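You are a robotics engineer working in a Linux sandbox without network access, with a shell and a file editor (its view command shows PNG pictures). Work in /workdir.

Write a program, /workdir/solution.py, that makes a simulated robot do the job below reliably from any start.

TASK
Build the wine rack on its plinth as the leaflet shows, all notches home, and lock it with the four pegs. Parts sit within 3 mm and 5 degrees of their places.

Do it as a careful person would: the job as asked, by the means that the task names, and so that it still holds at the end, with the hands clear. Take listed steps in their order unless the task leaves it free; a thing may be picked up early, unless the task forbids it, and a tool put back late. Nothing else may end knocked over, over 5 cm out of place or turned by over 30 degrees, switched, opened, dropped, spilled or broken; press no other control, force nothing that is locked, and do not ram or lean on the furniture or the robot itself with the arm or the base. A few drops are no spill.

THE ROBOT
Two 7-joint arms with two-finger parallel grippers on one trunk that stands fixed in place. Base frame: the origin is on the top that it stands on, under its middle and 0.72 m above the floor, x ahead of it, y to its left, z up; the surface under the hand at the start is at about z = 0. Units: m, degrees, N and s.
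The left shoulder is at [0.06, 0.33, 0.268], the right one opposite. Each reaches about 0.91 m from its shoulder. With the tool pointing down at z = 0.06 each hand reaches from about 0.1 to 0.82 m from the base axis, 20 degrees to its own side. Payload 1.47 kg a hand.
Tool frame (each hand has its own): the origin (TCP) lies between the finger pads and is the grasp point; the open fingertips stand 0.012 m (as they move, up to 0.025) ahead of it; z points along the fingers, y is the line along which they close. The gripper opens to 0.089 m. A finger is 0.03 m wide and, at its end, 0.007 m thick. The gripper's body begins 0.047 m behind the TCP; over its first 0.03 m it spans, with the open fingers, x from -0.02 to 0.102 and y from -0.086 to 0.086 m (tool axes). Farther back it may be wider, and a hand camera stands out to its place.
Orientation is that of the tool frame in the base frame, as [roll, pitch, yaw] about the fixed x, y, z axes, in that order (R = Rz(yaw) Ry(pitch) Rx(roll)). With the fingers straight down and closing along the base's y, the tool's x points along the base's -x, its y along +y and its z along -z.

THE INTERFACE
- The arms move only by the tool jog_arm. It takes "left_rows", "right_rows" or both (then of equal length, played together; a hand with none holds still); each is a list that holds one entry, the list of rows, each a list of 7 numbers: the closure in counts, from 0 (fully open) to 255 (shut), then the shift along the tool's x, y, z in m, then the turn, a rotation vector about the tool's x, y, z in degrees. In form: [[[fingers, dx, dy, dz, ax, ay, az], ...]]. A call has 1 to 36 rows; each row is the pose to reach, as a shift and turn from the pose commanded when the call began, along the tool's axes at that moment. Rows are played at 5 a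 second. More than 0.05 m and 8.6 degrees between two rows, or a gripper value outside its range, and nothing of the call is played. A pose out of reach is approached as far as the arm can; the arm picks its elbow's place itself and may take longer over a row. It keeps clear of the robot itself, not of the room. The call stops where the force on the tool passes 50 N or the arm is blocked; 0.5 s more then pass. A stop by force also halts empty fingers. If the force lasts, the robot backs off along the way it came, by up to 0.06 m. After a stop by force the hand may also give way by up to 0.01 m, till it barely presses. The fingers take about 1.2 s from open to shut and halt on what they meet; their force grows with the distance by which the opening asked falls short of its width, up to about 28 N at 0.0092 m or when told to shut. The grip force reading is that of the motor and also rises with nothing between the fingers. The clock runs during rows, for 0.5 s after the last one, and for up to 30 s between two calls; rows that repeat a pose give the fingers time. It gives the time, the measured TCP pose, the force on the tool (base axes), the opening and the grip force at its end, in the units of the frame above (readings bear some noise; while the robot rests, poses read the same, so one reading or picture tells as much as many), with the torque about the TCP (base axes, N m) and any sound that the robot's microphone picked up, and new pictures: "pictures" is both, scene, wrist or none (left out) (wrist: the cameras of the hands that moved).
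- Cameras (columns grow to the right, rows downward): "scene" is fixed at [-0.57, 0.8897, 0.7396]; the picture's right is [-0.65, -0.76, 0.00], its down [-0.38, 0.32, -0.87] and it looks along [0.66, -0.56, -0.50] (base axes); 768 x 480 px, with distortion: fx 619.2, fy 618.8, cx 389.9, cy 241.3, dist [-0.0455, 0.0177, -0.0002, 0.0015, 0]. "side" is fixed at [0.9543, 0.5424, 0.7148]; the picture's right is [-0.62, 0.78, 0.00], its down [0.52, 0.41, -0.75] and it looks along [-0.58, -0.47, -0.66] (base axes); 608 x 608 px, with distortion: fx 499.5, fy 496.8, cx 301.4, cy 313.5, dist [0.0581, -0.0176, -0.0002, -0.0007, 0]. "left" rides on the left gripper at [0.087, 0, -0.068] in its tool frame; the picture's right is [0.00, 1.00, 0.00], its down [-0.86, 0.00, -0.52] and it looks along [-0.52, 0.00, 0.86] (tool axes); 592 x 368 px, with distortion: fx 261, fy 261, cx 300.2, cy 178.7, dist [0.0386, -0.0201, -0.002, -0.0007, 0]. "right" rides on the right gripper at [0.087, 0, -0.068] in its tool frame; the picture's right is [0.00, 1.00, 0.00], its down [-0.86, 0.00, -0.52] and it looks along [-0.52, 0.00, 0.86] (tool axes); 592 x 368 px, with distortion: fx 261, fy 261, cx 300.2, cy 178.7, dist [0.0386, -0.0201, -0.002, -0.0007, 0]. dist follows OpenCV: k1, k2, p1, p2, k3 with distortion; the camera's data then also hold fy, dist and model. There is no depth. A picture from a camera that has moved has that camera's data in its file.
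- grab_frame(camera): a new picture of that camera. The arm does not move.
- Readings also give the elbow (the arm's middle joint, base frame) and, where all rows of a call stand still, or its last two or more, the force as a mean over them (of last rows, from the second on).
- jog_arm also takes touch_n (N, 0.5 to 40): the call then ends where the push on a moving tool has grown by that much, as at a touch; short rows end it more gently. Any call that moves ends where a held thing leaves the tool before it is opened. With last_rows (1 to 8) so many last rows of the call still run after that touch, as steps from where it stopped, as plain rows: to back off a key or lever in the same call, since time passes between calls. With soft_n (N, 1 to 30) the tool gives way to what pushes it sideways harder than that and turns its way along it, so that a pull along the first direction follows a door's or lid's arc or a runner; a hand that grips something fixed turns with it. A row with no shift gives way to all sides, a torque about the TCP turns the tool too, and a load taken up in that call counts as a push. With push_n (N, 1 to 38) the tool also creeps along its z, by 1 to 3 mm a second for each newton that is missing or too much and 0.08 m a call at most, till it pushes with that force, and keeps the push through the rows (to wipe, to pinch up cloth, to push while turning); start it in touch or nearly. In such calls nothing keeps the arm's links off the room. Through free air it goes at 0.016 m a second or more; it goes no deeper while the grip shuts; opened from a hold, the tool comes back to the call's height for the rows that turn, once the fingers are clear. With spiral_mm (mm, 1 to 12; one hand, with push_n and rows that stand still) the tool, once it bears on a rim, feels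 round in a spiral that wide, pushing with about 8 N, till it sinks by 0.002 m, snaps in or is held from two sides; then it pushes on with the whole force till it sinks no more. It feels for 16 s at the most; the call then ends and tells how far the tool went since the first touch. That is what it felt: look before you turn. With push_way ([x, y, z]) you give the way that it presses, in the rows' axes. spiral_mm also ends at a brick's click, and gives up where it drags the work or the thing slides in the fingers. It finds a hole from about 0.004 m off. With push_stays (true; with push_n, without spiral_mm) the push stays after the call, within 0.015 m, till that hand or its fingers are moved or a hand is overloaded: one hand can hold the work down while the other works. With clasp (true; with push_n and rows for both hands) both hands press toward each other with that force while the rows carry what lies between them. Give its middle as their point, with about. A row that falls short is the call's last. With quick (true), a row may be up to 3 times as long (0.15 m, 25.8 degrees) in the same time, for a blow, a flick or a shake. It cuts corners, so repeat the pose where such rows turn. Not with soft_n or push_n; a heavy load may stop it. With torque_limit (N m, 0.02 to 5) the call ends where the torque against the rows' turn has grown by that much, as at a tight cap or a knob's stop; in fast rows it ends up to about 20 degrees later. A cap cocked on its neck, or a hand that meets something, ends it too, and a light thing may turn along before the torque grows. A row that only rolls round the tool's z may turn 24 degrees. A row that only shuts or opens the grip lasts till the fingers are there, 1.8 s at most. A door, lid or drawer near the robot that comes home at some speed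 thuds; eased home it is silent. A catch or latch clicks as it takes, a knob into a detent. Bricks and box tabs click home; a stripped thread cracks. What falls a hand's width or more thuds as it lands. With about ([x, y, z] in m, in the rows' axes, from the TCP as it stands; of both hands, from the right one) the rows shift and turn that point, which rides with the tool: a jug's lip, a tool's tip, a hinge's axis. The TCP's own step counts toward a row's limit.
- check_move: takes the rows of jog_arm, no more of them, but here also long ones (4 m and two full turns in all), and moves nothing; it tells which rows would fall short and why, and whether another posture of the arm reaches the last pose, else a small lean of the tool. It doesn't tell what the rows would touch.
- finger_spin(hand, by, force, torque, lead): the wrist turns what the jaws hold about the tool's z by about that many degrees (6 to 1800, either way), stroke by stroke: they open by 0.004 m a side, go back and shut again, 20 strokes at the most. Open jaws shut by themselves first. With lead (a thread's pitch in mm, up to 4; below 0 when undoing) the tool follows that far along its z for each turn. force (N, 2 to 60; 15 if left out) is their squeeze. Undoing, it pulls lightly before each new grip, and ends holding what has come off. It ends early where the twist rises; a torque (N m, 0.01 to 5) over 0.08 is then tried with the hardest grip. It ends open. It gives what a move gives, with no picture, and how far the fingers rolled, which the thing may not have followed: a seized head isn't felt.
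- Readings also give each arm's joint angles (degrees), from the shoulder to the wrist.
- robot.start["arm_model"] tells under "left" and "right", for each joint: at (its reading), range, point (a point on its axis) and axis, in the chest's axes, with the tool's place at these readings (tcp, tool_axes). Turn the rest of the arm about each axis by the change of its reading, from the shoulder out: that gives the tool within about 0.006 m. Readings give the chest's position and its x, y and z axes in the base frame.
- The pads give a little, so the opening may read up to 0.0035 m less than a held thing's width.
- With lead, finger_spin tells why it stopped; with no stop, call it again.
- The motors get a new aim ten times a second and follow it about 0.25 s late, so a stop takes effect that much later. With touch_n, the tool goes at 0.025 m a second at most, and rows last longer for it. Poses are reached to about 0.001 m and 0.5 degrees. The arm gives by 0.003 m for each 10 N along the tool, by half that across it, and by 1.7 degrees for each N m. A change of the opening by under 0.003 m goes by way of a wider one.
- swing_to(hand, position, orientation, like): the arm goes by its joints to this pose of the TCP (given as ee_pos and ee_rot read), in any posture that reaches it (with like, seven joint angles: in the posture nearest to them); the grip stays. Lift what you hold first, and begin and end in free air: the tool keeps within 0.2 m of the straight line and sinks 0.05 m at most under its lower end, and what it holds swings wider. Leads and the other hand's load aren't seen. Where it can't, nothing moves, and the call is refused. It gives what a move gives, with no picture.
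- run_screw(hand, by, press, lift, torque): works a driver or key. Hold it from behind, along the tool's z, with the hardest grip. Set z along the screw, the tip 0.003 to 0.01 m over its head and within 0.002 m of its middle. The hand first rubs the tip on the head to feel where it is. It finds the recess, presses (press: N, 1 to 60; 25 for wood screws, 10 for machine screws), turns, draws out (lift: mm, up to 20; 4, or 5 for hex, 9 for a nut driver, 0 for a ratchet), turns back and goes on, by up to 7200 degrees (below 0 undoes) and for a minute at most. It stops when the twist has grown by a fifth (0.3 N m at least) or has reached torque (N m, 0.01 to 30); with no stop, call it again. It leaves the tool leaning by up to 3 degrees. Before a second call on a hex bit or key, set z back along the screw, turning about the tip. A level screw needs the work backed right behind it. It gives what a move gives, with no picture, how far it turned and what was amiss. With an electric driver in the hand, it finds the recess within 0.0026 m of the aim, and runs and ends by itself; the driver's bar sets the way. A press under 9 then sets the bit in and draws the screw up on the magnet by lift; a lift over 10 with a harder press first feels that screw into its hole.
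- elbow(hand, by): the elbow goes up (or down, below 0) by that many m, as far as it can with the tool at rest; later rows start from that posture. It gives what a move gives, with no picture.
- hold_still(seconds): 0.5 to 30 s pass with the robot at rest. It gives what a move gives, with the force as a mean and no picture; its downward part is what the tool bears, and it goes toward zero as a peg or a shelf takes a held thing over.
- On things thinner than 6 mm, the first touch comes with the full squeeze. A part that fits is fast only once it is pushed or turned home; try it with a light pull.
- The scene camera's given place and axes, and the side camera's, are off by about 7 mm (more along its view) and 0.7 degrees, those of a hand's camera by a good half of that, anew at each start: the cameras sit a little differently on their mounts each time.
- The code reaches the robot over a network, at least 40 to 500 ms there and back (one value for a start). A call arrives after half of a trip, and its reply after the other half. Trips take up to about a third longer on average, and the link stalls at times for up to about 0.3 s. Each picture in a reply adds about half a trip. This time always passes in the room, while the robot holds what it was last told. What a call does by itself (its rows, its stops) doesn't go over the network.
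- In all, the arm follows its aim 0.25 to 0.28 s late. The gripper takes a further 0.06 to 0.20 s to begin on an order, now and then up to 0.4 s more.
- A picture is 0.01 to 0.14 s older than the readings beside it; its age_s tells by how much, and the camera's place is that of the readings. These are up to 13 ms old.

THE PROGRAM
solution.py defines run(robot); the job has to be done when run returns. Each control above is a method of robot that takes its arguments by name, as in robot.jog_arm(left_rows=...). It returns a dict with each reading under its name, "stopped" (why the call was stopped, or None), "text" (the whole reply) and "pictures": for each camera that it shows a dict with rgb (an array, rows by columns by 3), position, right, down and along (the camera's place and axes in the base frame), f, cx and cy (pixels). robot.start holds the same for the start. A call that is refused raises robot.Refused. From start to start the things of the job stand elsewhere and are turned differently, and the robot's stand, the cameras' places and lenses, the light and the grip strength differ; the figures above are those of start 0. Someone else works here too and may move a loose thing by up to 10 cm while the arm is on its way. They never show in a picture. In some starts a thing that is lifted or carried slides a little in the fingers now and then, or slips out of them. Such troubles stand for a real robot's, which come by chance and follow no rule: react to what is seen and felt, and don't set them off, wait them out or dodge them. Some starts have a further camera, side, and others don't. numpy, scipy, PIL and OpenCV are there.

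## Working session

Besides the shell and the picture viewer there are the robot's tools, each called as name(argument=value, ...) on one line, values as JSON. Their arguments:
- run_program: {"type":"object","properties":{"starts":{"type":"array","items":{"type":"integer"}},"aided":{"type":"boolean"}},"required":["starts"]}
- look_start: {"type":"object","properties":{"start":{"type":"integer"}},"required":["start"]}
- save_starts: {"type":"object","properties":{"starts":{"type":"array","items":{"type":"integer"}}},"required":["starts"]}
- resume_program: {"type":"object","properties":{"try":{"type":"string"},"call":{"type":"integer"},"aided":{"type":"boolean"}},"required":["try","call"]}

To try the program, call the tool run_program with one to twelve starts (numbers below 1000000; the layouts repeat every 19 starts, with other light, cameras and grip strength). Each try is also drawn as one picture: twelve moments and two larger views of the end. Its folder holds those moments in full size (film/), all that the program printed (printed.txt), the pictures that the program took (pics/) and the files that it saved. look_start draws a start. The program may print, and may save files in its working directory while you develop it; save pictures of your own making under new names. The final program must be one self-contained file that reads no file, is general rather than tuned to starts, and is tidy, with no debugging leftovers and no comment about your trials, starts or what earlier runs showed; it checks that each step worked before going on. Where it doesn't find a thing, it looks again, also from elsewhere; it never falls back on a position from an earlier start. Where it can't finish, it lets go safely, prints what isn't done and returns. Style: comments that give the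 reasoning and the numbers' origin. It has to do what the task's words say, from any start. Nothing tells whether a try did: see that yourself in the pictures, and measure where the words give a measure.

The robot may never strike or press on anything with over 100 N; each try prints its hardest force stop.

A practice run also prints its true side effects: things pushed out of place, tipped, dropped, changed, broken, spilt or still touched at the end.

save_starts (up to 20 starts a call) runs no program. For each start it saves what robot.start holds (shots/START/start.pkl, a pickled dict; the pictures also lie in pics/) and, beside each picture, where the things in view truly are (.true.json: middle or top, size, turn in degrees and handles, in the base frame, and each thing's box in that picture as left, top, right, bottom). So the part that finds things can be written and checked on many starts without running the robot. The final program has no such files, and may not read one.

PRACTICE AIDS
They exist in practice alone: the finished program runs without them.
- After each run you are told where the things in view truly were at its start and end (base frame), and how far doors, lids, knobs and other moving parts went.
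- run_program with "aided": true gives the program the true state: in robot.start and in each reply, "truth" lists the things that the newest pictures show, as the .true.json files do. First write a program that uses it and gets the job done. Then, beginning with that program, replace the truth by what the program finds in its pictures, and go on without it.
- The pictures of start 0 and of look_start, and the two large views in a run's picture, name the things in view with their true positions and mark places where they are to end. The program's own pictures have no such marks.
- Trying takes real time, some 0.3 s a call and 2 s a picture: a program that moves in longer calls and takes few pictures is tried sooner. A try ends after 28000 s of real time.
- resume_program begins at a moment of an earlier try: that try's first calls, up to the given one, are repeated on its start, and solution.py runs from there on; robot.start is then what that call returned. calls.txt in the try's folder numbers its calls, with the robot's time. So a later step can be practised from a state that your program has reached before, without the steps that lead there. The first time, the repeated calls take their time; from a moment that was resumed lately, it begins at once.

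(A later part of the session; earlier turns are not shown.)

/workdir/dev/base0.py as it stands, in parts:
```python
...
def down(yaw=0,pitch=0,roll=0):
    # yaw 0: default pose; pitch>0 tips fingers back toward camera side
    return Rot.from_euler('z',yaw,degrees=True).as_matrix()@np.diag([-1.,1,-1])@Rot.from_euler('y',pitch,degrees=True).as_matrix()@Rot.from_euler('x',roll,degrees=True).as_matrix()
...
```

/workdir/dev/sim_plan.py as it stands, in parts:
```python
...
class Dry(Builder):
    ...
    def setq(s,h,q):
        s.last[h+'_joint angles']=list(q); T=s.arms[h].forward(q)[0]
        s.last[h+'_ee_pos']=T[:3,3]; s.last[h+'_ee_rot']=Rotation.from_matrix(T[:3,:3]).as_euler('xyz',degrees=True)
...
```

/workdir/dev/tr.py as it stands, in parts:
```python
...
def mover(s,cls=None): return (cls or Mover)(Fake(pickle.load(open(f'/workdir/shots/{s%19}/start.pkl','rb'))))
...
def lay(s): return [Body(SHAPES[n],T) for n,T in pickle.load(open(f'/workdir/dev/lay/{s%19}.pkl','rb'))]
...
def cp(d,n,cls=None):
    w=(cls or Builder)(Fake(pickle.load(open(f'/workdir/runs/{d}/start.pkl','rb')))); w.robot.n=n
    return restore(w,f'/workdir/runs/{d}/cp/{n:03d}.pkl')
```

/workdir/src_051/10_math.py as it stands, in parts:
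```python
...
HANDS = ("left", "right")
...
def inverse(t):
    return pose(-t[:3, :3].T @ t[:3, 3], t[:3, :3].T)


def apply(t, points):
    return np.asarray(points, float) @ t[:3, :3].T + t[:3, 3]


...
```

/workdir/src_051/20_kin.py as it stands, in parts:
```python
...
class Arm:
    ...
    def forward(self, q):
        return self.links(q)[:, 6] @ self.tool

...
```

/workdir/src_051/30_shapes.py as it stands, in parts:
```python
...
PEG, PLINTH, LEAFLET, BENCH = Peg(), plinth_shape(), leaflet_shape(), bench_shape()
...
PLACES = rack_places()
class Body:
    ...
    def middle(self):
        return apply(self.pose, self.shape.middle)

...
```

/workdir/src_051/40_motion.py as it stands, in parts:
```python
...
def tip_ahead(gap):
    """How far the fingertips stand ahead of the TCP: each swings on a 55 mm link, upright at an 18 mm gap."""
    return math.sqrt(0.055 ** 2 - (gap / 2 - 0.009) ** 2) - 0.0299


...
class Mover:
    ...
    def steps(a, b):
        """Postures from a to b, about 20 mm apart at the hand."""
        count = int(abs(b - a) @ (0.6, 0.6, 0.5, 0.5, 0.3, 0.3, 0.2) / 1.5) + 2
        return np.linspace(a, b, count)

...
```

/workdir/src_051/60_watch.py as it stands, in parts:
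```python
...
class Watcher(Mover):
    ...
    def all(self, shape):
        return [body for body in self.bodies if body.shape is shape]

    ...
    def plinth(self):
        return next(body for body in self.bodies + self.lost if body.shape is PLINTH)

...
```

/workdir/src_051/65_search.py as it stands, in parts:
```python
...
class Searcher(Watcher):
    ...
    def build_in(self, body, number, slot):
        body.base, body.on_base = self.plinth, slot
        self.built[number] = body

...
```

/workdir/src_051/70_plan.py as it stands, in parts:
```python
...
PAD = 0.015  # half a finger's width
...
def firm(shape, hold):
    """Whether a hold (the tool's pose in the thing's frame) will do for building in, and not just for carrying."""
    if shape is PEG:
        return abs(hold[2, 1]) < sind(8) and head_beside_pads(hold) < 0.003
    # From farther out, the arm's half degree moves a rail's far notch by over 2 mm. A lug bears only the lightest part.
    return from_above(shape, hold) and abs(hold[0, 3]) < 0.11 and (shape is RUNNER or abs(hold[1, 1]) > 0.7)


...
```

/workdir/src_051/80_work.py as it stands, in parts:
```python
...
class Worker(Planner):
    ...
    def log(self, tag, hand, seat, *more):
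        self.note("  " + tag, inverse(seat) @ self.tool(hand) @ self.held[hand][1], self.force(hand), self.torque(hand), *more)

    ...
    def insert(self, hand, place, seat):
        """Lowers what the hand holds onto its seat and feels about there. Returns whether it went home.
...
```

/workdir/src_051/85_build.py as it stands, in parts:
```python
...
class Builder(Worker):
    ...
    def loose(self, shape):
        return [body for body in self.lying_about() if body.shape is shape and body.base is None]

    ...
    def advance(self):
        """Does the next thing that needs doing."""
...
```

View /workdir/v/a.png

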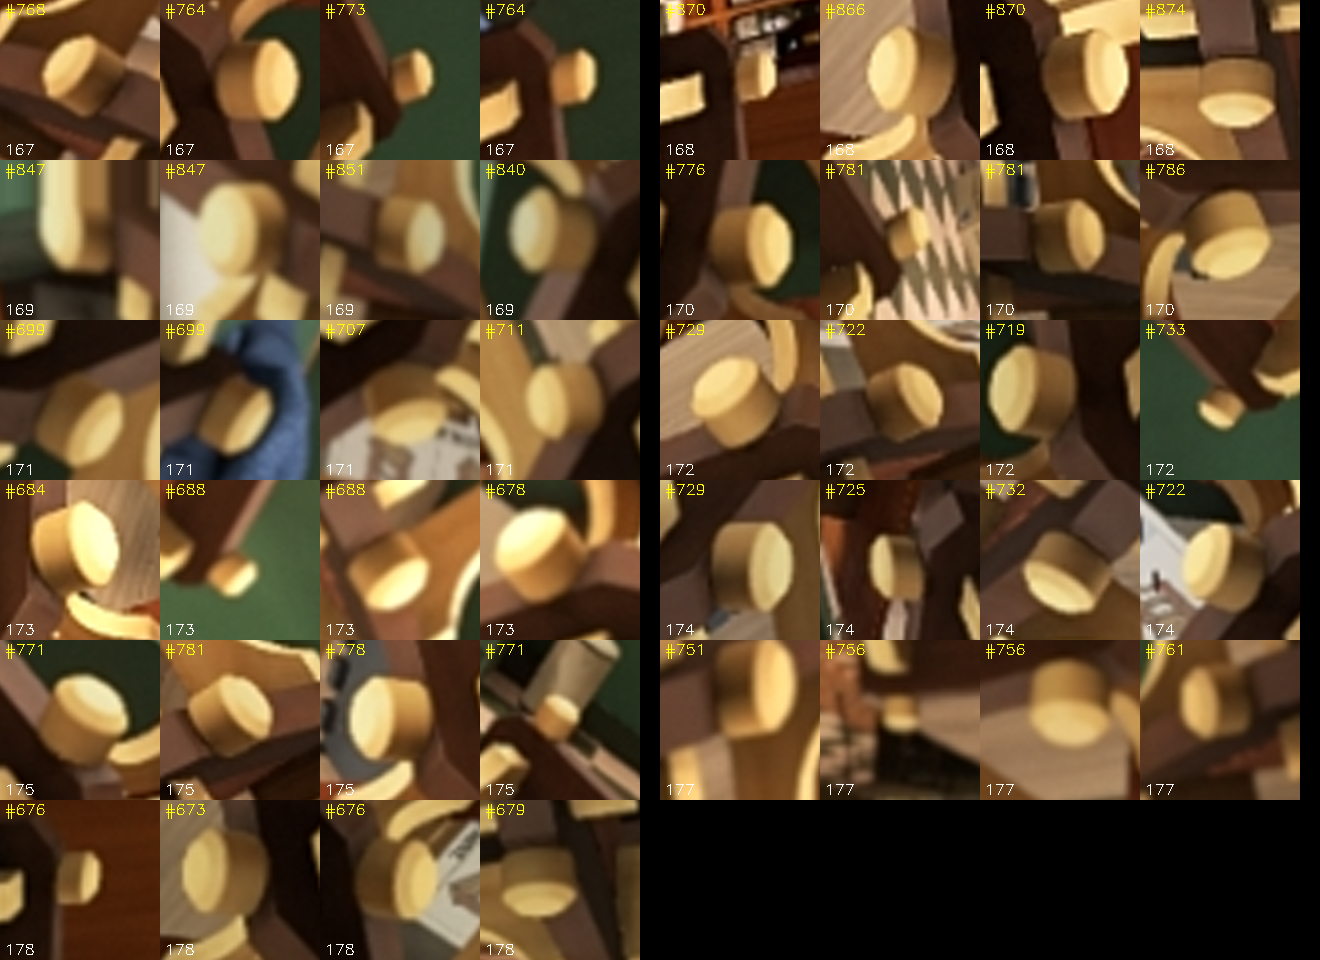

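View /workdir/runs/052_start176/film.png

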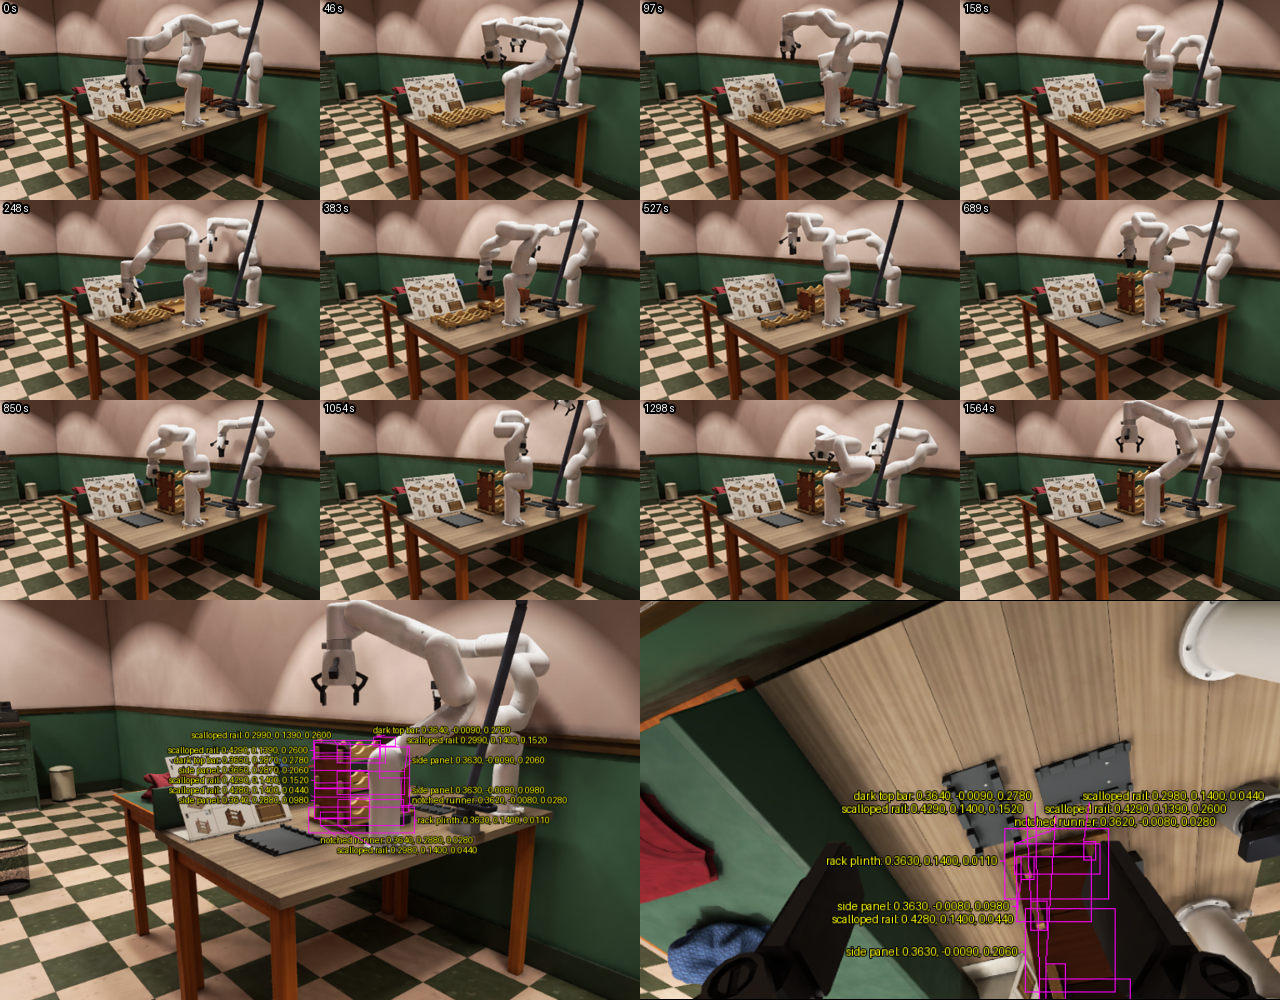

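```bash
cd /workdir; grep -n "take .*peg\|set down\|fit .* peg\|shut\|TROUBLE" runs/047_start119/log.txt | tail -32 | cut -c1-230; echo; grep -n -A3 "take .*peg" runs/047_start126/log.txt | grep "take" | cut -c1-230; grep -n "set down\|TROUBLE" runs/047_start126/log.txt | cut -c1-200; echo; grep -c "set down.*peg" runs/047_*/log.txt runs/038*/log.txt; cat dev/sim_plan.py
```

```text
944:       TROUBLE no free way for the right arm
945:       TROUBLE no free way for the right arm
946:       TROUBLE no free way for the right arm
947:       TROUBLE no free way for the left arm
948:       TROUBLE no free way for the right arm
949:       TROUBLE no free way for the right arm
950:       TROUBLE no free way for the right arm
951:       TROUBLE no free way for the left arm
952:       TROUBLE no free way for the left arm
953:       TROUBLE no free way for the left arm
954:       TROUBLE no free way for the right arm
955:       TROUBLE no free way for the right arm
956:       TROUBLE no free way for the right arm
957:       TROUBLE no free way for the left arm
958:       TROUBLE no free way for the left arm
959:       TROUBLE no free way for the left arm
961:       TROUBLE not found: plinth
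963:       TROUBLE no free way for the left arm
964:       TROUBLE no free way for the left arm
965:       TROUBLE no free way for the left arm
966:       TROUBLE no free way for the right arm
967:       TROUBLE no free way for the right arm
968:       TROUBLE no free way for the right arm
969:       TROUBLE no free way for the left arm
970:       TROUBLE no free way for the left arm
971:       TROUBLE no free way for the left arm
972:       TROUBLE no free way for the right arm
994:1240.8 #774 set down left peg (375.6 -291.0 12.0 | -0.00 82.50 -30.00)
1002:1256.2 #783 take left peg at (0.366, -0.287, 0.007) 0.077 (-18.4 -0.0 8.4 | -180.00 -82.48 0.00) 0.034 (377.6 -293.0 8.6 | -0.03 82.48 -30.13)
1011:1269.3 #794   shut 0.018 28.500 (-0.1 0.3 -0.0 | 0.10 0.07 0.05) [ 0.3 -0.3  0.3]
1014:1272.1 #795 fit left peg (148.0 65.1 311.0 | -0.00 0.00 -60.00) [  15.5039   39.6255    0.       66.5235   65.3629  129.3402 -118.2791]
1055:1340.3 #841   shut 0.014 27.600 (0.1 0.1 -0.4 | -0.10 -0.30 -0.02) [ 0.3  0.2 -0.3]

68:  99.6 #68 take left peg at (0.729, 0.279, 0.006) 0.077 (0.0 -18.5 8.1 | -180.00 -83.66 90.12) 0.034 (741.7 280.9 7.7 | -83.66 -0.12 -83.39)
83: 132.7 #85 take left peg at (0.708, 0.166, 0.024) 8.426 (5.8 -13.3 22.2 | 173.61 39.79 -76.17) 0.034 (701.5 166.2 35.7 | -28.53 -0.83 90.38)
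594: 799.8 #537 take right peg at (0.352, 0.151, 0.007) 0.077 (-18.4 0.0 8.4 | -180.00 82.58 180.00) 0.034 (365.3 150.2 8.3 | 0.01 82.58 -1.46)
626: 847.4 #567 take right peg at (0.351, 0.073, 0.007) 0.077 (-18.4 0.0 8.4 | 180.00 82.47 179.99) 0.034 (363.8 71.8 8.6 | 0.08 82.47 -5.88)
661: 900.1 #601 take right peg at (0.354, 0.227, 0.006) 0.077 (-0.1 -18.5 8.3 | 180.00 82.86 -90.36) 0.034 (365.3 232.9 7.6 | -82.86 0.35 -64.14)
701: 957.0 #638 take right peg at (0.391, 0.248, 0.007) 0.077 (-0.1 -18.5 8.0 | 180.00 -83.77 89.78) 0.034 (379.3 242.2 8.4 | -83.77 0.22 115.72)
734:1007.4 #669 take left peg at (0.799, 0.334, 0.007) 2.101 (0.4 -22.6 6.3 | -0.00 -72.73 -88.93) 0.034 (805.0 322.6 8.1 | -83.27 -1.06 -152.46)
77: 120.8 #78 set down left peg (364.2 150.7 10.9 | -82.50 -0.00 -90.00)
93: 150.1 #95 set down left peg (364.1 70.7 15.8 | -82.12 -17.84 -92.43)
356:       TROUBLE the side panel at (0.431, 0.439, 0.158) slipped out of the left hand
484:       TROUBLE the fingers did not get to the rail at (0.807, -0.044, 0.021): None
676:       TROUBLE the peg at (0.354, 0.230, 0.057) slipped out of the right hand

runs/047_start108/log.txt:1
runs/047_start110/log.txt:0
runs/047_start114/log.txt:0
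runs/047_start117/log.txt:0
runs/047_start119/log.txt:2
runs/047_start121/log.txt:0
runs/047_start122/log.txt:2
runs/047_start125/log.txt:1
runs/047_start126/log.txt:2
runs/047_start127/log.txt:1
runs/047_start129/log.txt:0
runs/047_start130/log.txt:3
runs/038_start100/log.txt:1
runs/038_start101/log.txt:3
runs/038_start102/log.txt:0
runs/038_start103/log.txt:2
runs/038_start104/log.txt:0
runs/038_start105/log.txt:0
runs/038_start106/log.txt:1
runs/038_start95/log.txt:0
runs/038_start96/log.txt:1
runs/038_start97/log.txt:1
runs/038_start98/log.txt:0
runs/038_start99/log.txt:0
# dry run of the whole job with perfect execution: planning and routes only
import sys,time; sys.path.insert(0,'/workdir/dev')
from tr import *
from tr import _P
class Dry(Builder):
    def note(s,*a): pass
    def setq(s,h,q):
        s.last[h+'_joint angles']=list(q); T=s.arms[h].forward(q)[0]
        s.last[h+'_ee_pos']=T[:3,3]; s.last[h+'_ee_rot']=Rotation.from_matrix(T[:3,:3]).as_euler('xyz',degrees=True)
    def slide(s,h,way,**k): s.setq(h,s.arms[h].posture(shift(*way)@s.tool(h),s.joints(h)))
    def follow(s,h,way): s.setq(h,way[-1])
    def take(s,p):
        s.last[p.hand+'_finger_gap']=p.grip.gap; s.go(p.hand,p.approach[0],then=[*p.approach,*p.lift]); s.setq(p.hand,p.lift[-1]); s.last[p.hand+'_finger_gap']=0.014
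        s.held[p.hand]=p.body,inverse(p.grip.after); s.out.append('%s%s%.0f'%({PANEL:'P',RAIL:'R',RUNNER:'U',BAR:'B',PEG:'g'}[p.body.shape],p.hand[0],p.grip.cost))
    def drop(s,h,put):
        (abs(s.joints(h)-put.postures[0]).max()<1 or s.go(h,put.postures[0],then=put.postures)); s.setq(h,put.postures[-1]); s.last[h+'_finger_gap']=put.gap; b=s.held[h][0]; s.held[h]=None; return b
    def fit_in(s,h,place,put):
        s.go(h,put.postures[0],then=put.postures); b=s.held[h][0]; e=(b.shape.high[0]-0.02)*(b.shape is not PEG)
        ok=s.stand_by(h,place,put)
        if ok:
            eye=apply(s.tool(other(h))@s.cameras[other(h)].mount,np.zeros(3)); d=eye-put.target[:3,3]; s.out[-1]+='/%.0f,%.0f'%(np.linalg.norm(d)*100,math.degrees(math.acos(abs(unit(d)@s.tool(h)[:3,1]))))
        else: s.out[-1]+='/BLIND'
        b=s.drop(h,put); b.base,b.on_base=s.plinth,place.slot; s.built[place.number]=b
    def set_down(s,h,where,put):
        b=s.drop(h,put); b.pose=where; s.out[-1]+='>(%.2f,%.2f)'%tuple(b.middle[:2])
def dry(s):
    w=mover(s,Dry); w.robot.n=0; return restore(w,'/tmp/dry%d.pkl'%s)
def save(w,path):
    d={k:x for k,x in w.__dict__.items() if k not in SKIP}; d['last']={k:x for k,x in w.last.items() if k not in('pictures','arm_model')}
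    with open(path,'wb') as f:
        p=_P(f); p.dump(d); i=0
        while i<len(p.objs): p.dump(p.objs[i].__dict__); i+=1
for s in map(int,sys.argv[1:] if __name__=='__main__' else []):
    w=mover(s,Dry); w.last=dict(w.last); w.bodies=lay(s); w.bench=w.all(BENCH)[0]; w.out=[]; t=time.process_time(); fails=0
    for h in HANDS: w.cameras[h]=cp('011_start3',51).cameras[h]
    for h in HANDS: w.setq(h,np.array([25*(s==18 and h=="left"),-20+15*(s==18),0,110,0,90,0.]))
    while len(w.built)<18 and fails<3 and len(w.out)<40:
        t1=time.process_time()
        if not fails: save(w,'/tmp/dry%d.pkl'%s)
        try: w.advance(); fails=0; w.shunned=[]
        except Trouble as e: w.out.append('[%s]'%e); fails+=1
        if time.process_time()-t1>8: w.out.append('{%.0fs}'%(time.process_time()-t1))
    print(s,len(w.built),'%.0fs'%(time.process_time()-t),' '.join(w.out),flush=True)
```

```bash
cd /workdir; grep -n "take .*peg\|set down\|fit .* peg" runs/047_start119/log.txt runs/038_start100/log.txt | cut -c1-230; cd dev; cat > sim_peg.py <<'EOF'
# dry run; reports each peg carry: grip, path length, top height, length over the rack's inside, pad margin
import sys,time; sys.path.insert(0,'/workdir/dev')
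from sim_plan import *
def margin(grip):
    x,_,z=apply(inverse(grip.after),0.006*Z); return '%.1f,%.1f'%((PAD-abs(x))*1000,(tip_ahead(0.018)-z)*1000)
class D2(Dry):
    def follow(s,h,way):
        load=s.held[h]
        if load and load[0].shape is PEG:
            Q=np.vstack([s.steps(a,b) for a,b in zip(way,way[1:])]); P=(s.arms[h].forward(Q)@load[1])[:,:3,3]
            d=np.linalg.norm(np.diff(P,axis=0),axis=1); L=apply(inverse(s.plinth.pose),P); inside=(abs(L[1:,:2])<(0.143,0.06)).all(1)
            s.out[-1]+=' L%.2f z%.2f in%.2f'%(d.sum(),P[:,2].max(),d[inside].sum())
        s.setq(h,way[-1])
    def take(s,p):
        Dry.take(s,p)
        if p.body.shape is PEG: s.out[-1]='\n    @%d '%len(s.built)+s.out[-1]+' (%.2f,%.2f) %s m%s'%(*p.body.middle[:2],'firm' if firm(PEG,p.grip.after) else 'SKEW%.0f'%math.degrees(math.asin(abs(p.grip.after[2,1]))),margin(p.grip))
def start(s):
    w=mover(s,D2); w.last=dict(w.last); w.bodies=lay(s); w.bench=w.all(BENCH)[0]; w.out=[]
    for h in HANDS: w.cameras[h]=CAM[h]
    for h in HANDS: w.setq(h,np.array([25*(s==18 and h=="left"),-20+15*(s==18),0,110,0,90,0.]))
    return w
CAM=cp('011_start3',51).cameras
def go(s):
    w=start(s); t=time.process_time(); fails=0
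    while len(w.built)<18 and fails<3 and len(w.out)<40:
        if len(w.built)==1:
            for p in PLACES:
                if p.shape is not PEG and p.number not in w.built: w.build_in(w.loose(p.shape)[0],p.number,p.slot)
            for h in HANDS: w.setq(h,np.array([25*(s==18 and h=="left"),-25+15*(s==18),0,85,0,120,0.]))
        try: w.advance(); fails=0; w.shunned=[]
        except Trouble as e: w.out.append('[%s]'%e); fails+=1
    print(s,len(w.built),'%.0fs'%(time.process_time()-t),' '.join(w.out),flush=True)
if __name__=='__main__':
    for s in map(int,sys.argv[1:]): go(s)
EOF
export OMP_NUM_THREADS=1 OPENBLAS_NUM_THREADS=1; (timeout 280 python3 sim_peg.py 5 0 1 2 3 4 6 7 8 > /tmp/a.txt 2>&1 & timeout 280 python3 sim_peg.py 9 10 11 12 13 14 15 16 17 18 > /tmp/b.txt 2>&1; wait); cat /tmp/a.txt /tmp/b.txt
```

```text
runs/047_start119/log.txt:582: 780.2 #517 take left peg at (0.553, -0.012, 0.007) 0.792 (0.3 -21.6 3.2 | -0.00 84.34 90.87) 0.034 (544.6 -2.5 8.6 | -83.66 -0.87 41.75)
runs/047_start119/log.txt:592: 796.3 #528 fit left peg (-148.0 -65.0 311.0 | 0.00 0.00 -120.00) [-32.5348   5.7777  -0.     122.1583  44.8878 139.0279  33.9511]
runs/047_start119/log.txt:611: 823.0 #545 take left peg at (0.199, -0.024, 0.007) 3.623 (-2.8 -23.3 8.8 | -7.13 84.01 76.13) 0.034 (200.4 -11.2 8.4 | -83.90 -0.18 -4.50)
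runs/047_start119/log.txt:624: 843.5 #559 fit left peg (-148.0 65.0 311.0 | 0.00 0.00 -90.00) [-33.962    9.9842  -0.     117.9261  66.5432 125.4813  47.2798]
runs/047_start119/log.txt:643: 873.3 #578 take right peg at (0.066, 0.214, 0.010) 3.623 (-3.6 -21.2 15.6 | 175.08 -53.05 85.70) 0.034 (56.5 207.1 15.7 | -64.98 1.71 127.64)
runs/047_start119/log.txt:685: 934.8 #614 take right peg at (0.062, 0.214, 0.007) 5.158 (-2.8 -22.9 8.2 | -178.30 74.22 -95.27) 0.027 (50.4 208.1 7.6 | -86.19 -0.07 118.53)
runs/047_start119/log.txt:700: 962.6 #630 fit right peg (148.0 -65.0 311.0 | -0.00 0.00 -60.00) [ 80.2951  27.6087   0.      77.5421 -47.2219 135.2292 -47.7701]
runs/047_start119/log.txt:725:1002.5 #653 take left peg at (0.015, 0.442, 0.007) 25.682 (-4.3 -24.7 3.6 | -61.62 -31.94 -49.24) 0.034 (24.5 433.6 9.4 | -77.68 0.33 -133.79)
runs/047_start119/log.txt:739:1028.7 #668 set down left peg (135.5 -11.0 10.9 | -82.33 11.90 61.59)
runs/047_start119/log.txt:747:1046.5 #677 take left peg at (0.149, -0.018, 0.007) 0.792 (-21.7 -0.0 3.7 | 0.00 85.49 0.00) 0.034 (137.7 -11.5 8.8 | -0.00 82.51 150.90)
runs/047_start119/log.txt:758:1063.3 #688 fit left peg (148.0 65.0 311.0 | 0.00 0.00 150.00) [ 72.4721  38.742    0.      77.0232 -73.763  129.3823 -60.0207]
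runs/047_start119/log.txt:994:1240.8 #774 set down left peg (375.6 -291.0 12.0 | -0.00 82.50 -30.00)
runs/047_start119/log.txt:1002:1256.2 #783 take left peg at (0.366, -0.287, 0.007) 0.077 (-18.4 -0.0 8.4 | -180.00 -82.48 0.00) 0.034 (377.6 -293.0 8.6 | -0.03 82.48 -30.13)
runs/047_start119/log.txt:1014:1272.1 #795 fit left peg (148.0 65.1 311.0 | -0.00 0.00 -60.00) [  15.5039   39.6255    0.       66.5235   65.3629  129.3402 -118.2791]
runs/038_start100/log.txt:75: 128.2 #77 take left peg at (0.016, 0.441, 0.007) 30.067 (-0.3 -26.0 -0.8 | -44.93 -32.27 -51.29) 0.027 (25.6 432.7 8.7 | -82.49 -0.02 -130.92)
runs/038_start100/log.txt:87: 161.7 #90 set down left peg (136.4 68.9 11.2 | -82.49 2.97 30.39)
runs/038_start100/log.txt:529: 798.0 #497 take left peg at (0.554, -0.012, 0.007) 0.792 (0.0 -21.6 3.4 | 0.00 84.79 90.02) 0.034 (545.7 -2.2 8.8 | -83.21 -0.02 42.45)
runs/038_start100/log.txt:540: 817.9 #509 fit left peg (-148.1 -65.1 311.0 | 0.00 0.00 -120.00) [-32.2283   6.336   -0.     121.0658  45.1009 139.3772  34.8946]
runs/038_start100/log.txt:556: 845.6 #526 take right peg at (0.145, 0.057, 0.007) 0.077 (-18.4 -0.0 8.4 | 180.00 -82.47 0.00) 0.034 (137.7 68.1 8.8 | -0.02 82.47 122.88)
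runs/038_start100/log.txt:569: 868.9 #540 fit right peg (147.9 64.9 311.0 | 0.00 0.00 -120.00) [  13.1285   39.0265    0.       67.8962   64.6671  130.876  -119.4616]
runs/038_start100/log.txt:587: 902.3 #559 take left peg at (0.200, -0.024, 0.007) 3.623 (-2.8 -23.3 8.7 | -6.56 83.76 76.71) 0.034 (201.1 -11.3 8.2 | -84.15 -0.19 -4.37)
runs/038_start100/log.txt:601: 928.2 #574 fit left peg (-148.0 64.9 311.0 | 0.00 0.00 -90.00) [-33.8232  10.1586  -0.     117.9036  67.0401 125.2114  47.8455]
runs/038_start100/log.txt:622: 967.4 #596 take right peg at (0.062, 0.214, 0.007) 5.158 (-2.8 -22.9 8.5 | 178.05 -73.47 84.99) 0.027 (50.4 208.0 8.2 | -85.44 -0.10 118.04)
runs/038_start100/log.txt:637: 995.9 #612 fit right peg (147.9 -65.1 311.0 | 0.00 -0.00 -60.00) [ 79.82    27.4076   0.      77.1792 -47.1179 134.8743 131.3572]
5 18 23s Ul2/37,55 
    @14 gl1 (0.55,-0.01) firm m14.4,3.3 L0.67 z0.42 in0.10/27,26 
    @15 gl4 (0.20,-0.02) firm m9.8,2.1 L0.97 z0.42 in0.20/26,43 
    @16 gr5 (0.06,0.22) firm m10.8,2.3 L0.51 z0.37 in0.00 L0.15 z0.41 in0.00/35,47 
    @17 gl30 (0.02,0.44) SKEW36 m1.6,1.8 L1.66 z0.34 in0.00>(0.36,-0.27) 
    @17 gl0 (0.36,-0.27) firm m15.0,6.5 L0.63 z0.48 in0.00/27,26
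0 18 12s Ur2/28,33 
    @14 gl0 (0.17,-0.20) firm m15.0,6.5 L0.57 z0.42 in0.00/26,38 
    @15 gr0 (0.16,0.07) firm m15.0,6.5 L0.69 z0.42 in0.00/27,26 
    @16 gr1 (0.09,0.18) firm m14.4,3.3 L1.06 z0.35 in0.14 L0.37 z0.42 in0.00/27,26 
    @17 gl3 (0.16,-0.04) firm m15.0,6.5 L0.61 z0.41 in0.20/27,26
1 18 13s 
    @0 gl2 (0.79,0.05) firm m8.0,3.6 L0.20 z0.07 in0.00>(0.61,-0.02) Ul2/28,33 
    @14 gr0 (0.61,-0.02) firm m15.0,6.5 L0.77 z0.53 in0.00/27,26 
    @15 gr0 (0.53,-0.01) firm m15.0,6.5 L0.86 z0.55 in0.10/27,26 
    @16 gl1 (0.57,0.48) firm m14.4,3.3 L0.55 z0.42 in0.00/27,26 
    @17 gl1 (0.39,-0.01) firm m14.4,3.3 L0.63 z0.46 in0.15/27,26
2 18 23s 
    @0 gl10 (0.27,-0.19) firm m5.7,1.2 L0.25 z0.13 in0.00>(0.26,-0.00) Ur2/28,33 
    @14 gr0 (0.26,-0.00) firm m15.0,6.5 L0.67 z0.49 in0.19/27,34 
    @15 gr0 (0.16,0.09) firm m15.0,6.5 L0.55 z0.42 in0.00/35,26 
    @16 gr0 (0.19,0.01) firm m15.0,6.5 L0.65 z0.42 in0.00/35,42 
    @17 gr2 (0.14,-0.15) firm m8.0,3.6 L0.95 z0.48 in0.10/26,38
3 18 10s Ul2/28,33 
    @14 gr0 (0.21,0.02) firm m15.0,6.5 L0.59 z0.48 in0.00/27,26 
    @15 gl1 (0.05,-0.08) firm m14.4,3.3 L0.71 z0.42 in0.00/27,26 
    @16 gr0 (0.13,0.16) firm m15.0,6.5 L0.77 z0.39 in0.21/26,38 
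    @17 gl2 (0.34,-0.01) firm m8.0,3.6 L0.87 z0.43 in0.17/27,34
4 18 14s Ur2/28,39 
    @14 gl0 (0.13,-0.17) firm m15.0,6.5 L0.68 z0.48 in0.00/27,26 
    @15 gl0 (0.48,0.17) firm m15.0,6.5 L0.54 z0.40 in0.15/27,26 
    @16 gr0 (0.16,0.07) firm m15.0,6.5 L0.81 z0.41 in0.32/27,34 
    @17 gr4 (0.21,-0.36) firm m8.0,3.6 L0.83 z0.45 in0.00/35,47
6 18 20s 
    @0 gl4 (0.87,0.25) firm m5.5,4.0 L0.67 z0.20 in0.00>(0.45,0.63) 
    @0 gl13 (0.86,0.14) firm m2.0,1.5 L0.67 z0.17 in0.00>(0.53,0.64) Ul2/28,22 
    @14 gl0 (0.53,0.64) firm m15.0,6.5 L0.70 z0.42 in0.00/27,26 
    @15 gl0 (0.45,0.63) firm m15.0,6.5 L0.80 z0.42 in0.16/27,26 
    @16 gl1 (0.75,0.27) firm m14.4,3.3 L1.48 z0.76 in0.00/35,42 
    @17 gl15 (0.74,0.42) firm m4.8,1.0 L0.30 z0.07 in0.00>(0.48,0.31) 
    @17 gl0 (0.48,0.31) firm m15.0,6.5 L0.73 z0.42 in0.06/27,26
7 18 8s Ul2/29,44 
    @14 gl2 (0.68,0.37) firm m15.0,6.5 L0.53 z0.42 in0.00/27,34 
    @15 gr2 (0.80,-0.20) firm m8.0,3.6 L0.80 z0.52 in0.00/35,34 
    @16 gl5 (0.66,0.28) firm m10.8,2.3 L0.69 z0.55 in0.00/27,26 
    @17 gr13 (0.78,-0.03) firm m2.0,1.5 L0.61 z0.49 in0.00/27,27
8 18 19s 
    @0 gl0 (0.74,0.19) firm m15.0,6.5 L0.46 z0.09 in0.13>(0.36,0.02) 
    @0 gl9 (0.79,0.10) firm m15.0,2.4 L0.48 z0.12 in0.13>(0.36,0.26) Ul2/28,33 
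    @14 gr0 (0.36,0.26) firm m15.0,6.5 L0.80 z0.47 in0.00/27,26 
    @15 gr0 (0.37,0.18) firm m15.0,6.5 L0.57 z0.40 in0.17/27,26 
    @16 gl0 (0.36,0.02) firm m15.0,6.5 L0.68 z0.48 in0.00/27,34 
    @17 gl7 (0.39,0.09) firm m3.5,2.5 L1.44 z0.60 in0.24/27,25
9 18 17s Ur2/29,57 
    @14 gl0 (0.62,0.07) firm m15.0,6.5 L0.66 z0.42 in0.03/27,26 
    @15 gl0 (0.66,0.30) firm m15.0,6.5 L0.62 z0.48 in0.00/27,26 
    @16 gl1 (0.57,0.29) firm m14.4,3.3 L0.71 z0.48 in0.00/27,26 
    @17 gr10 (0.72,0.06) firm m4.9,2.2 L0.50 z0.40 in0.00 [no free way for the right arm] L0.43 z0.40 in0.00>(0.56,-0.02) 
    @17 gr0 (0.56,-0.02) firm m15.0,6.5 L0.96 z0.64 in0.41/27,26
10 18 14s Ur2/28,33 
    @14 gl0 (0.27,-0.31) firm m15.0,6.5 L0.73 z0.51 in0.00/27,26 
    @15 gl1 (0.13,-0.15) firm m14.4,3.3 L0.53 z0.42 in0.00/27,26 
    @16 gr1 (0.15,0.21) firm m14.4,3.3 L0.89 z0.42 in0.13/35,42 
    @17 gr0 (0.36,-0.29) firm m15.0,6.5 L0.75 z0.42 in0.11/27,26
11 18 12s 
    @0 gl28 (0.72,0.12) SKEW48 m5.7,1.2 L0.23 z0.13 in0.00>(0.55,-0.01) Ul2/28,39 
    @14 gr0 (0.55,-0.01) firm m15.0,6.5 L0.55 z0.42 in0.00/27,26 
    @15 gr0 (0.62,-0.01) firm m15.0,6.5 L0.44 z0.41 in0.00/26,38 
    @16 gl4 (0.86,0.33) firm m5.5,4.0 L1.05 z0.64 in0.00/27,34 
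    @17 gl10 (0.56,0.51) firm m4.9,2.2 L0.75 z0.42 in0.00/27,26
12 18 13s 
    @0 gl0 (0.73,0.28) firm m15.0,6.5 L0.43 z0.10 in0.13>(0.35,0.15) 
    @0 gl10 (0.71,0.17) firm m9.6,2.0 L0.38 z0.14 in0.14>(0.35,0.07) Ul2/28,33 
    @14 gr0 (0.35,0.15) firm m15.0,6.5 L0.61 z0.48 in0.00/27,26 
    @15 gr0 (0.35,0.07) firm m15.0,6.5 L0.64 z0.42 in0.17/27,26 
    @16 gr0 (0.35,0.23) firm m15.0,6.5 L0.48 z0.39 in0.13/27,26 
    @17 gl2 (0.80,0.33) firm m8.0,3.6 L0.74 z0.55 in0.00/27,26
13 18 18s 
    @0 gr1 (0.19,0.32) firm m14.4,3.3 L0.89 z0.42 in0.00>(0.12,0.07) Ul2/28,33 
    @14 gr0 (0.21,0.08) firm m15.0,6.5 L0.58 z0.39 in0.15/27,26 
    @15 gr0 (0.12,0.07) firm m15.0,6.5 L0.49 z0.42 in0.00/46,27 
    @16 gr1 (0.11,-0.02) firm m14.4,3.3 L0.68 z0.43 in0.07/27,26 
    @17 gr4 (0.16,0.23) firm m9.8,2.1 L0.48 z0.42 in0.00/27,27
14 18 16s Ul2/29,48 
    @14 gr0 (0.55,-0.07) firm m15.0,6.5 L0.54 z0.42 in0.00/27,26 
    @15 gr0 (0.68,0.02) firm m15.0,6.5 L0.83 z0.54 in0.11/27,26 
    @16 gr8 (0.74,0.07) firm m8.0,3.6 L0.87 z0.51 in0.20/27,26 
    @17 gr1 (0.73,-0.10) firm m14.4,3.3 L0.19 z0.07 in0.00>(0.55,-0.08) 
    @17 gl0 (0.55,-0.08) firm m15.0,6.5 L0.74 z0.48 in0.12/27,34
15 18 14s Ur2/28,39 
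    @14 gl0 (0.13,-0.12) firm m15.0,6.5 L0.59 z0.42 in0.00/27,26 
    @15 gl4 (0.59,-0.04) firm m9.8,2.1 L0.76 z0.52 in0.00/27,25 
    @16 gr7 (0.11,-0.02) firm m3.5,2.5 L0.99 z0.63 in0.10/27,27 
    @17 gr7 (0.19,-0.29) firm m3.5,2.5 L0.98 z0.54 in0.21/27,27
16 18 21s 
    @0 gl2 (0.67,0.06) firm m8.0,3.6 L0.33 z0.12 in0.13>(0.35,0.07) 
    @0 gl25 (0.70,0.28) SKEW46 m9.8,2.1 L0.36 z0.10 in0.12>(0.35,0.23) 
    @0 gl19 (0.85,0.04) SKEW36 m5.5,4.0 L0.56 z0.19 in0.00>(0.43,-0.08) Ul2/29,44 
    @14 gr0 (0.35,0.23) firm m15.0,6.5 L0.53 z0.42 in0.00/27,26 
    @15 gr0 (0.35,0.07) firm m15.0,6.5 L0.51 z0.39 in0.15/27,26 
    @16 gr0 (0.37,0.16) firm m15.0,6.5 L0.51 z0.38 in0.16/27,26 
    @17 gr1 (0.43,-0.08) firm m14.4,3.3 L0.96 z0.43 in0.20/27,26
17 18 21s 
    @0 gl21 (0.17,-0.32) SKEW48 m4.9,2.2 L0.32 z0.09 in0.00>(0.18,0.00) Ur2/29,48 
    @14 gr1 (0.10,0.03) firm m14.4,3.3 L0.73 z0.48 in0.00/27,26 
    @15 gr1 (0.18,0.00) firm m14.4,3.3 L0.53 z0.42 in0.00/27,26 
    @16 gr2 (0.11,-0.17) firm m8.0,3.6 L1.09 z0.48 in0.16/26,38 
    @17 gl16 (0.05,-0.08) SKEW13 m10.8,2.3 L0.27 z0.18 in0.00>(0.13,-0.02) 
    @17 gr1 (0.13,-0.02) firm m14.4,3.3 L0.84 z0.42 in0.00/60,42
18 18 23s 
    @0 gr9 (0.80,-0.20) firm m15.0,2.4 L1.11 z0.47 in0.00>(0.40,0.28) 
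    @0 gr19 (0.87,-0.12) SKEW36 m5.5,4.0 L0.62 z0.11 in0.00>(0.47,0.31) Ul2/29,44 
    @14 gl0 (0.70,-0.01) firm m15.0,6.5 L0.88 z0.47 in0.00/27,26 
    @15 gr1 (0.40,0.28) firm m14.4,3.3 L0.93 z0.48 in0.26/27,26 
    @16 gl0 (0.47,0.31) firm m15.0,6.5 L0.64 z0.42 in0.00/27,26 
    @17 gl5 (0.68,-0.06) firm m5.0,2.2 L0.46 z0.09 in0.00>(0.41,0.27) 
    @17 gr1 (0.41,0.27) firm m14.4,3.3 L0.80 z0.48 in0.00/27,26
```

```bash
cd /workdir; python3 - <<'EOF'
import glob,re
import numpy as np
rows=[];B=[]
for f in sorted(glob.glob('runs/047_*/log.txt')+glob.glob('runs/038_*/log.txt')+glob.glob('runs/02[2-7]_*/log.txt')):
    kind=None;first=False
    for l in open(f):
        if ' take ' in l: kind='peg' if 'peg' in l else 'board'; first=True
        if 'in hand' in l and first:
            v=[float(x) for x in re.findall(r'-?\d+\.\d+',l.split('in hand')[1])]
            if len(v)<12: continue
            first=False
            d=np.array(v[6:9])-v[:3]
            (rows if kind=='peg' else B).append((f[5:18],v[0],v[2],d[0],d[2]))
print(len(rows),len(B))
for r in rows:
    if np.hypot(r[3],r[4])>2.0: print('peg',r[0],'%.1f %.1f -> %.1f %.1f'%r[1:])
print(np.histogram([np.hypot(r[3],r[4]) for r in rows],[0,1,2,3,4,5,6,8,12,30])[0])
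print(np.histogram([np.hypot(r[3],r[4]) for r in B],[0,1,2,3,4,5,6,8,12,30])[0])
EOF
grep -B14 "TROUBLE the peg.*slipped" runs/027_start46/log.txt | grep "take\|TROUBLE" | cut -c1-200
```

```text
177 633
peg 022_start33/l 6.3 19.6 -> 1.8 1.4
peg 022_start34/l -16.3 19.3 -> 1.2 -2.0
peg 022_start40/l -6.9 19.3 -> -1.9 1.6
peg 022_start40/l 12.5 19.7 -> 3.3 -0.7
peg 022_start57/l 11.0 22.5 -> 2.6 -3.2
peg 027_start41/l 5.5 19.0 -> 4.6 -1.1
peg 027_start52/l 6.4 19.7 -> 1.7 -1.7
peg 027_start52/l 6.8 18.3 -> 2.2 -1.0
peg 027_start55/l 13.2 20.4 -> 2.0 -2.1
peg 027_start55/l -6.9 22.8 -> -3.3 2.1
peg 027_start56/l 6.2 21.5 -> 3.1 -0.8
peg 027_start56/l -4.8 20.2 -> -3.1 1.2
peg 027_start62/l 11.0 22.1 -> 1.3 1.7
peg 027_start62/l -6.3 24.2 -> -2.6 1.4
peg 027_start66/l -6.5 18.9 -> 2.3 -0.8
peg 027_start67/l -6.8 18.4 -> -2.6 1.5
peg 027_start67/l 5.9 18.8 -> 2.9 0.1
peg 038_start100/ 6.2 21.2 -> 1.0 2.4
peg 038_start100/ -3.0 24.8 -> -3.1 1.3
peg 038_start101/ -6.2 23.7 -> -2.3 1.4
peg 038_start103/ 6.2 18.6 -> 0.8 -1.9
peg 038_start95/l 6.2 19.2 -> 1.0 -2.0
peg 038_start96/l 5.6 21.4 -> 0.7 -1.9
peg 038_start97/l 12.6 20.1 -> 2.3 -2.5
peg 047_start108/ 0.7 25.0 -> 2.4 -0.7
peg 047_start110/ 5.9 19.4 -> 1.1 -2.3
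peg 047_start110/ -17.3 19.6 -> 0.6 -2.1
peg 047_start114/ 5.2 20.3 -> 2.7 -1.3
peg 047_start117/ 6.6 19.3 -> 0.3 -2.8
peg 047_start121/ -1.4 24.4 -> 1.4 -2.7
peg 047_start126/ 6.5 19.3 -> 0.9 -1.8
peg 047_start127/ -6.6 22.9 -> 0.4 -2.1
peg 047_start129/ 5.8 18.7 -> 0.8 -2.0
[63 81 23  8  2  0  0  0  0]
[372 174  27  14  11  11   6   8  10]
1169.7 #615 take left peg at (0.359, 0.018, 0.007) 0.077 (-18.5 0.0 8.3 | -180.00 -82.88 -0.01) 0.034 (365.6 29.3 8.6 | 0.06 82.88 59.28)
       TROUBLE the peg at (0.242, 0.141, 0.334) slipped out of the left hand
```

```bash
cd /workdir && cmp solution.py dev/final_051.py && echo same && wc -l solution.py && python3 -m py_compile solution.py && echo compiles && ls runs | tail -5 && grep -n -i -E "open\(|pickle|truth|start [0-9]+|trial|earlier run" solution.py | head
```

```text
same
2860 solution.py
compiles
052_start174
052_start175
052_start176
052_start177
052_start178
```

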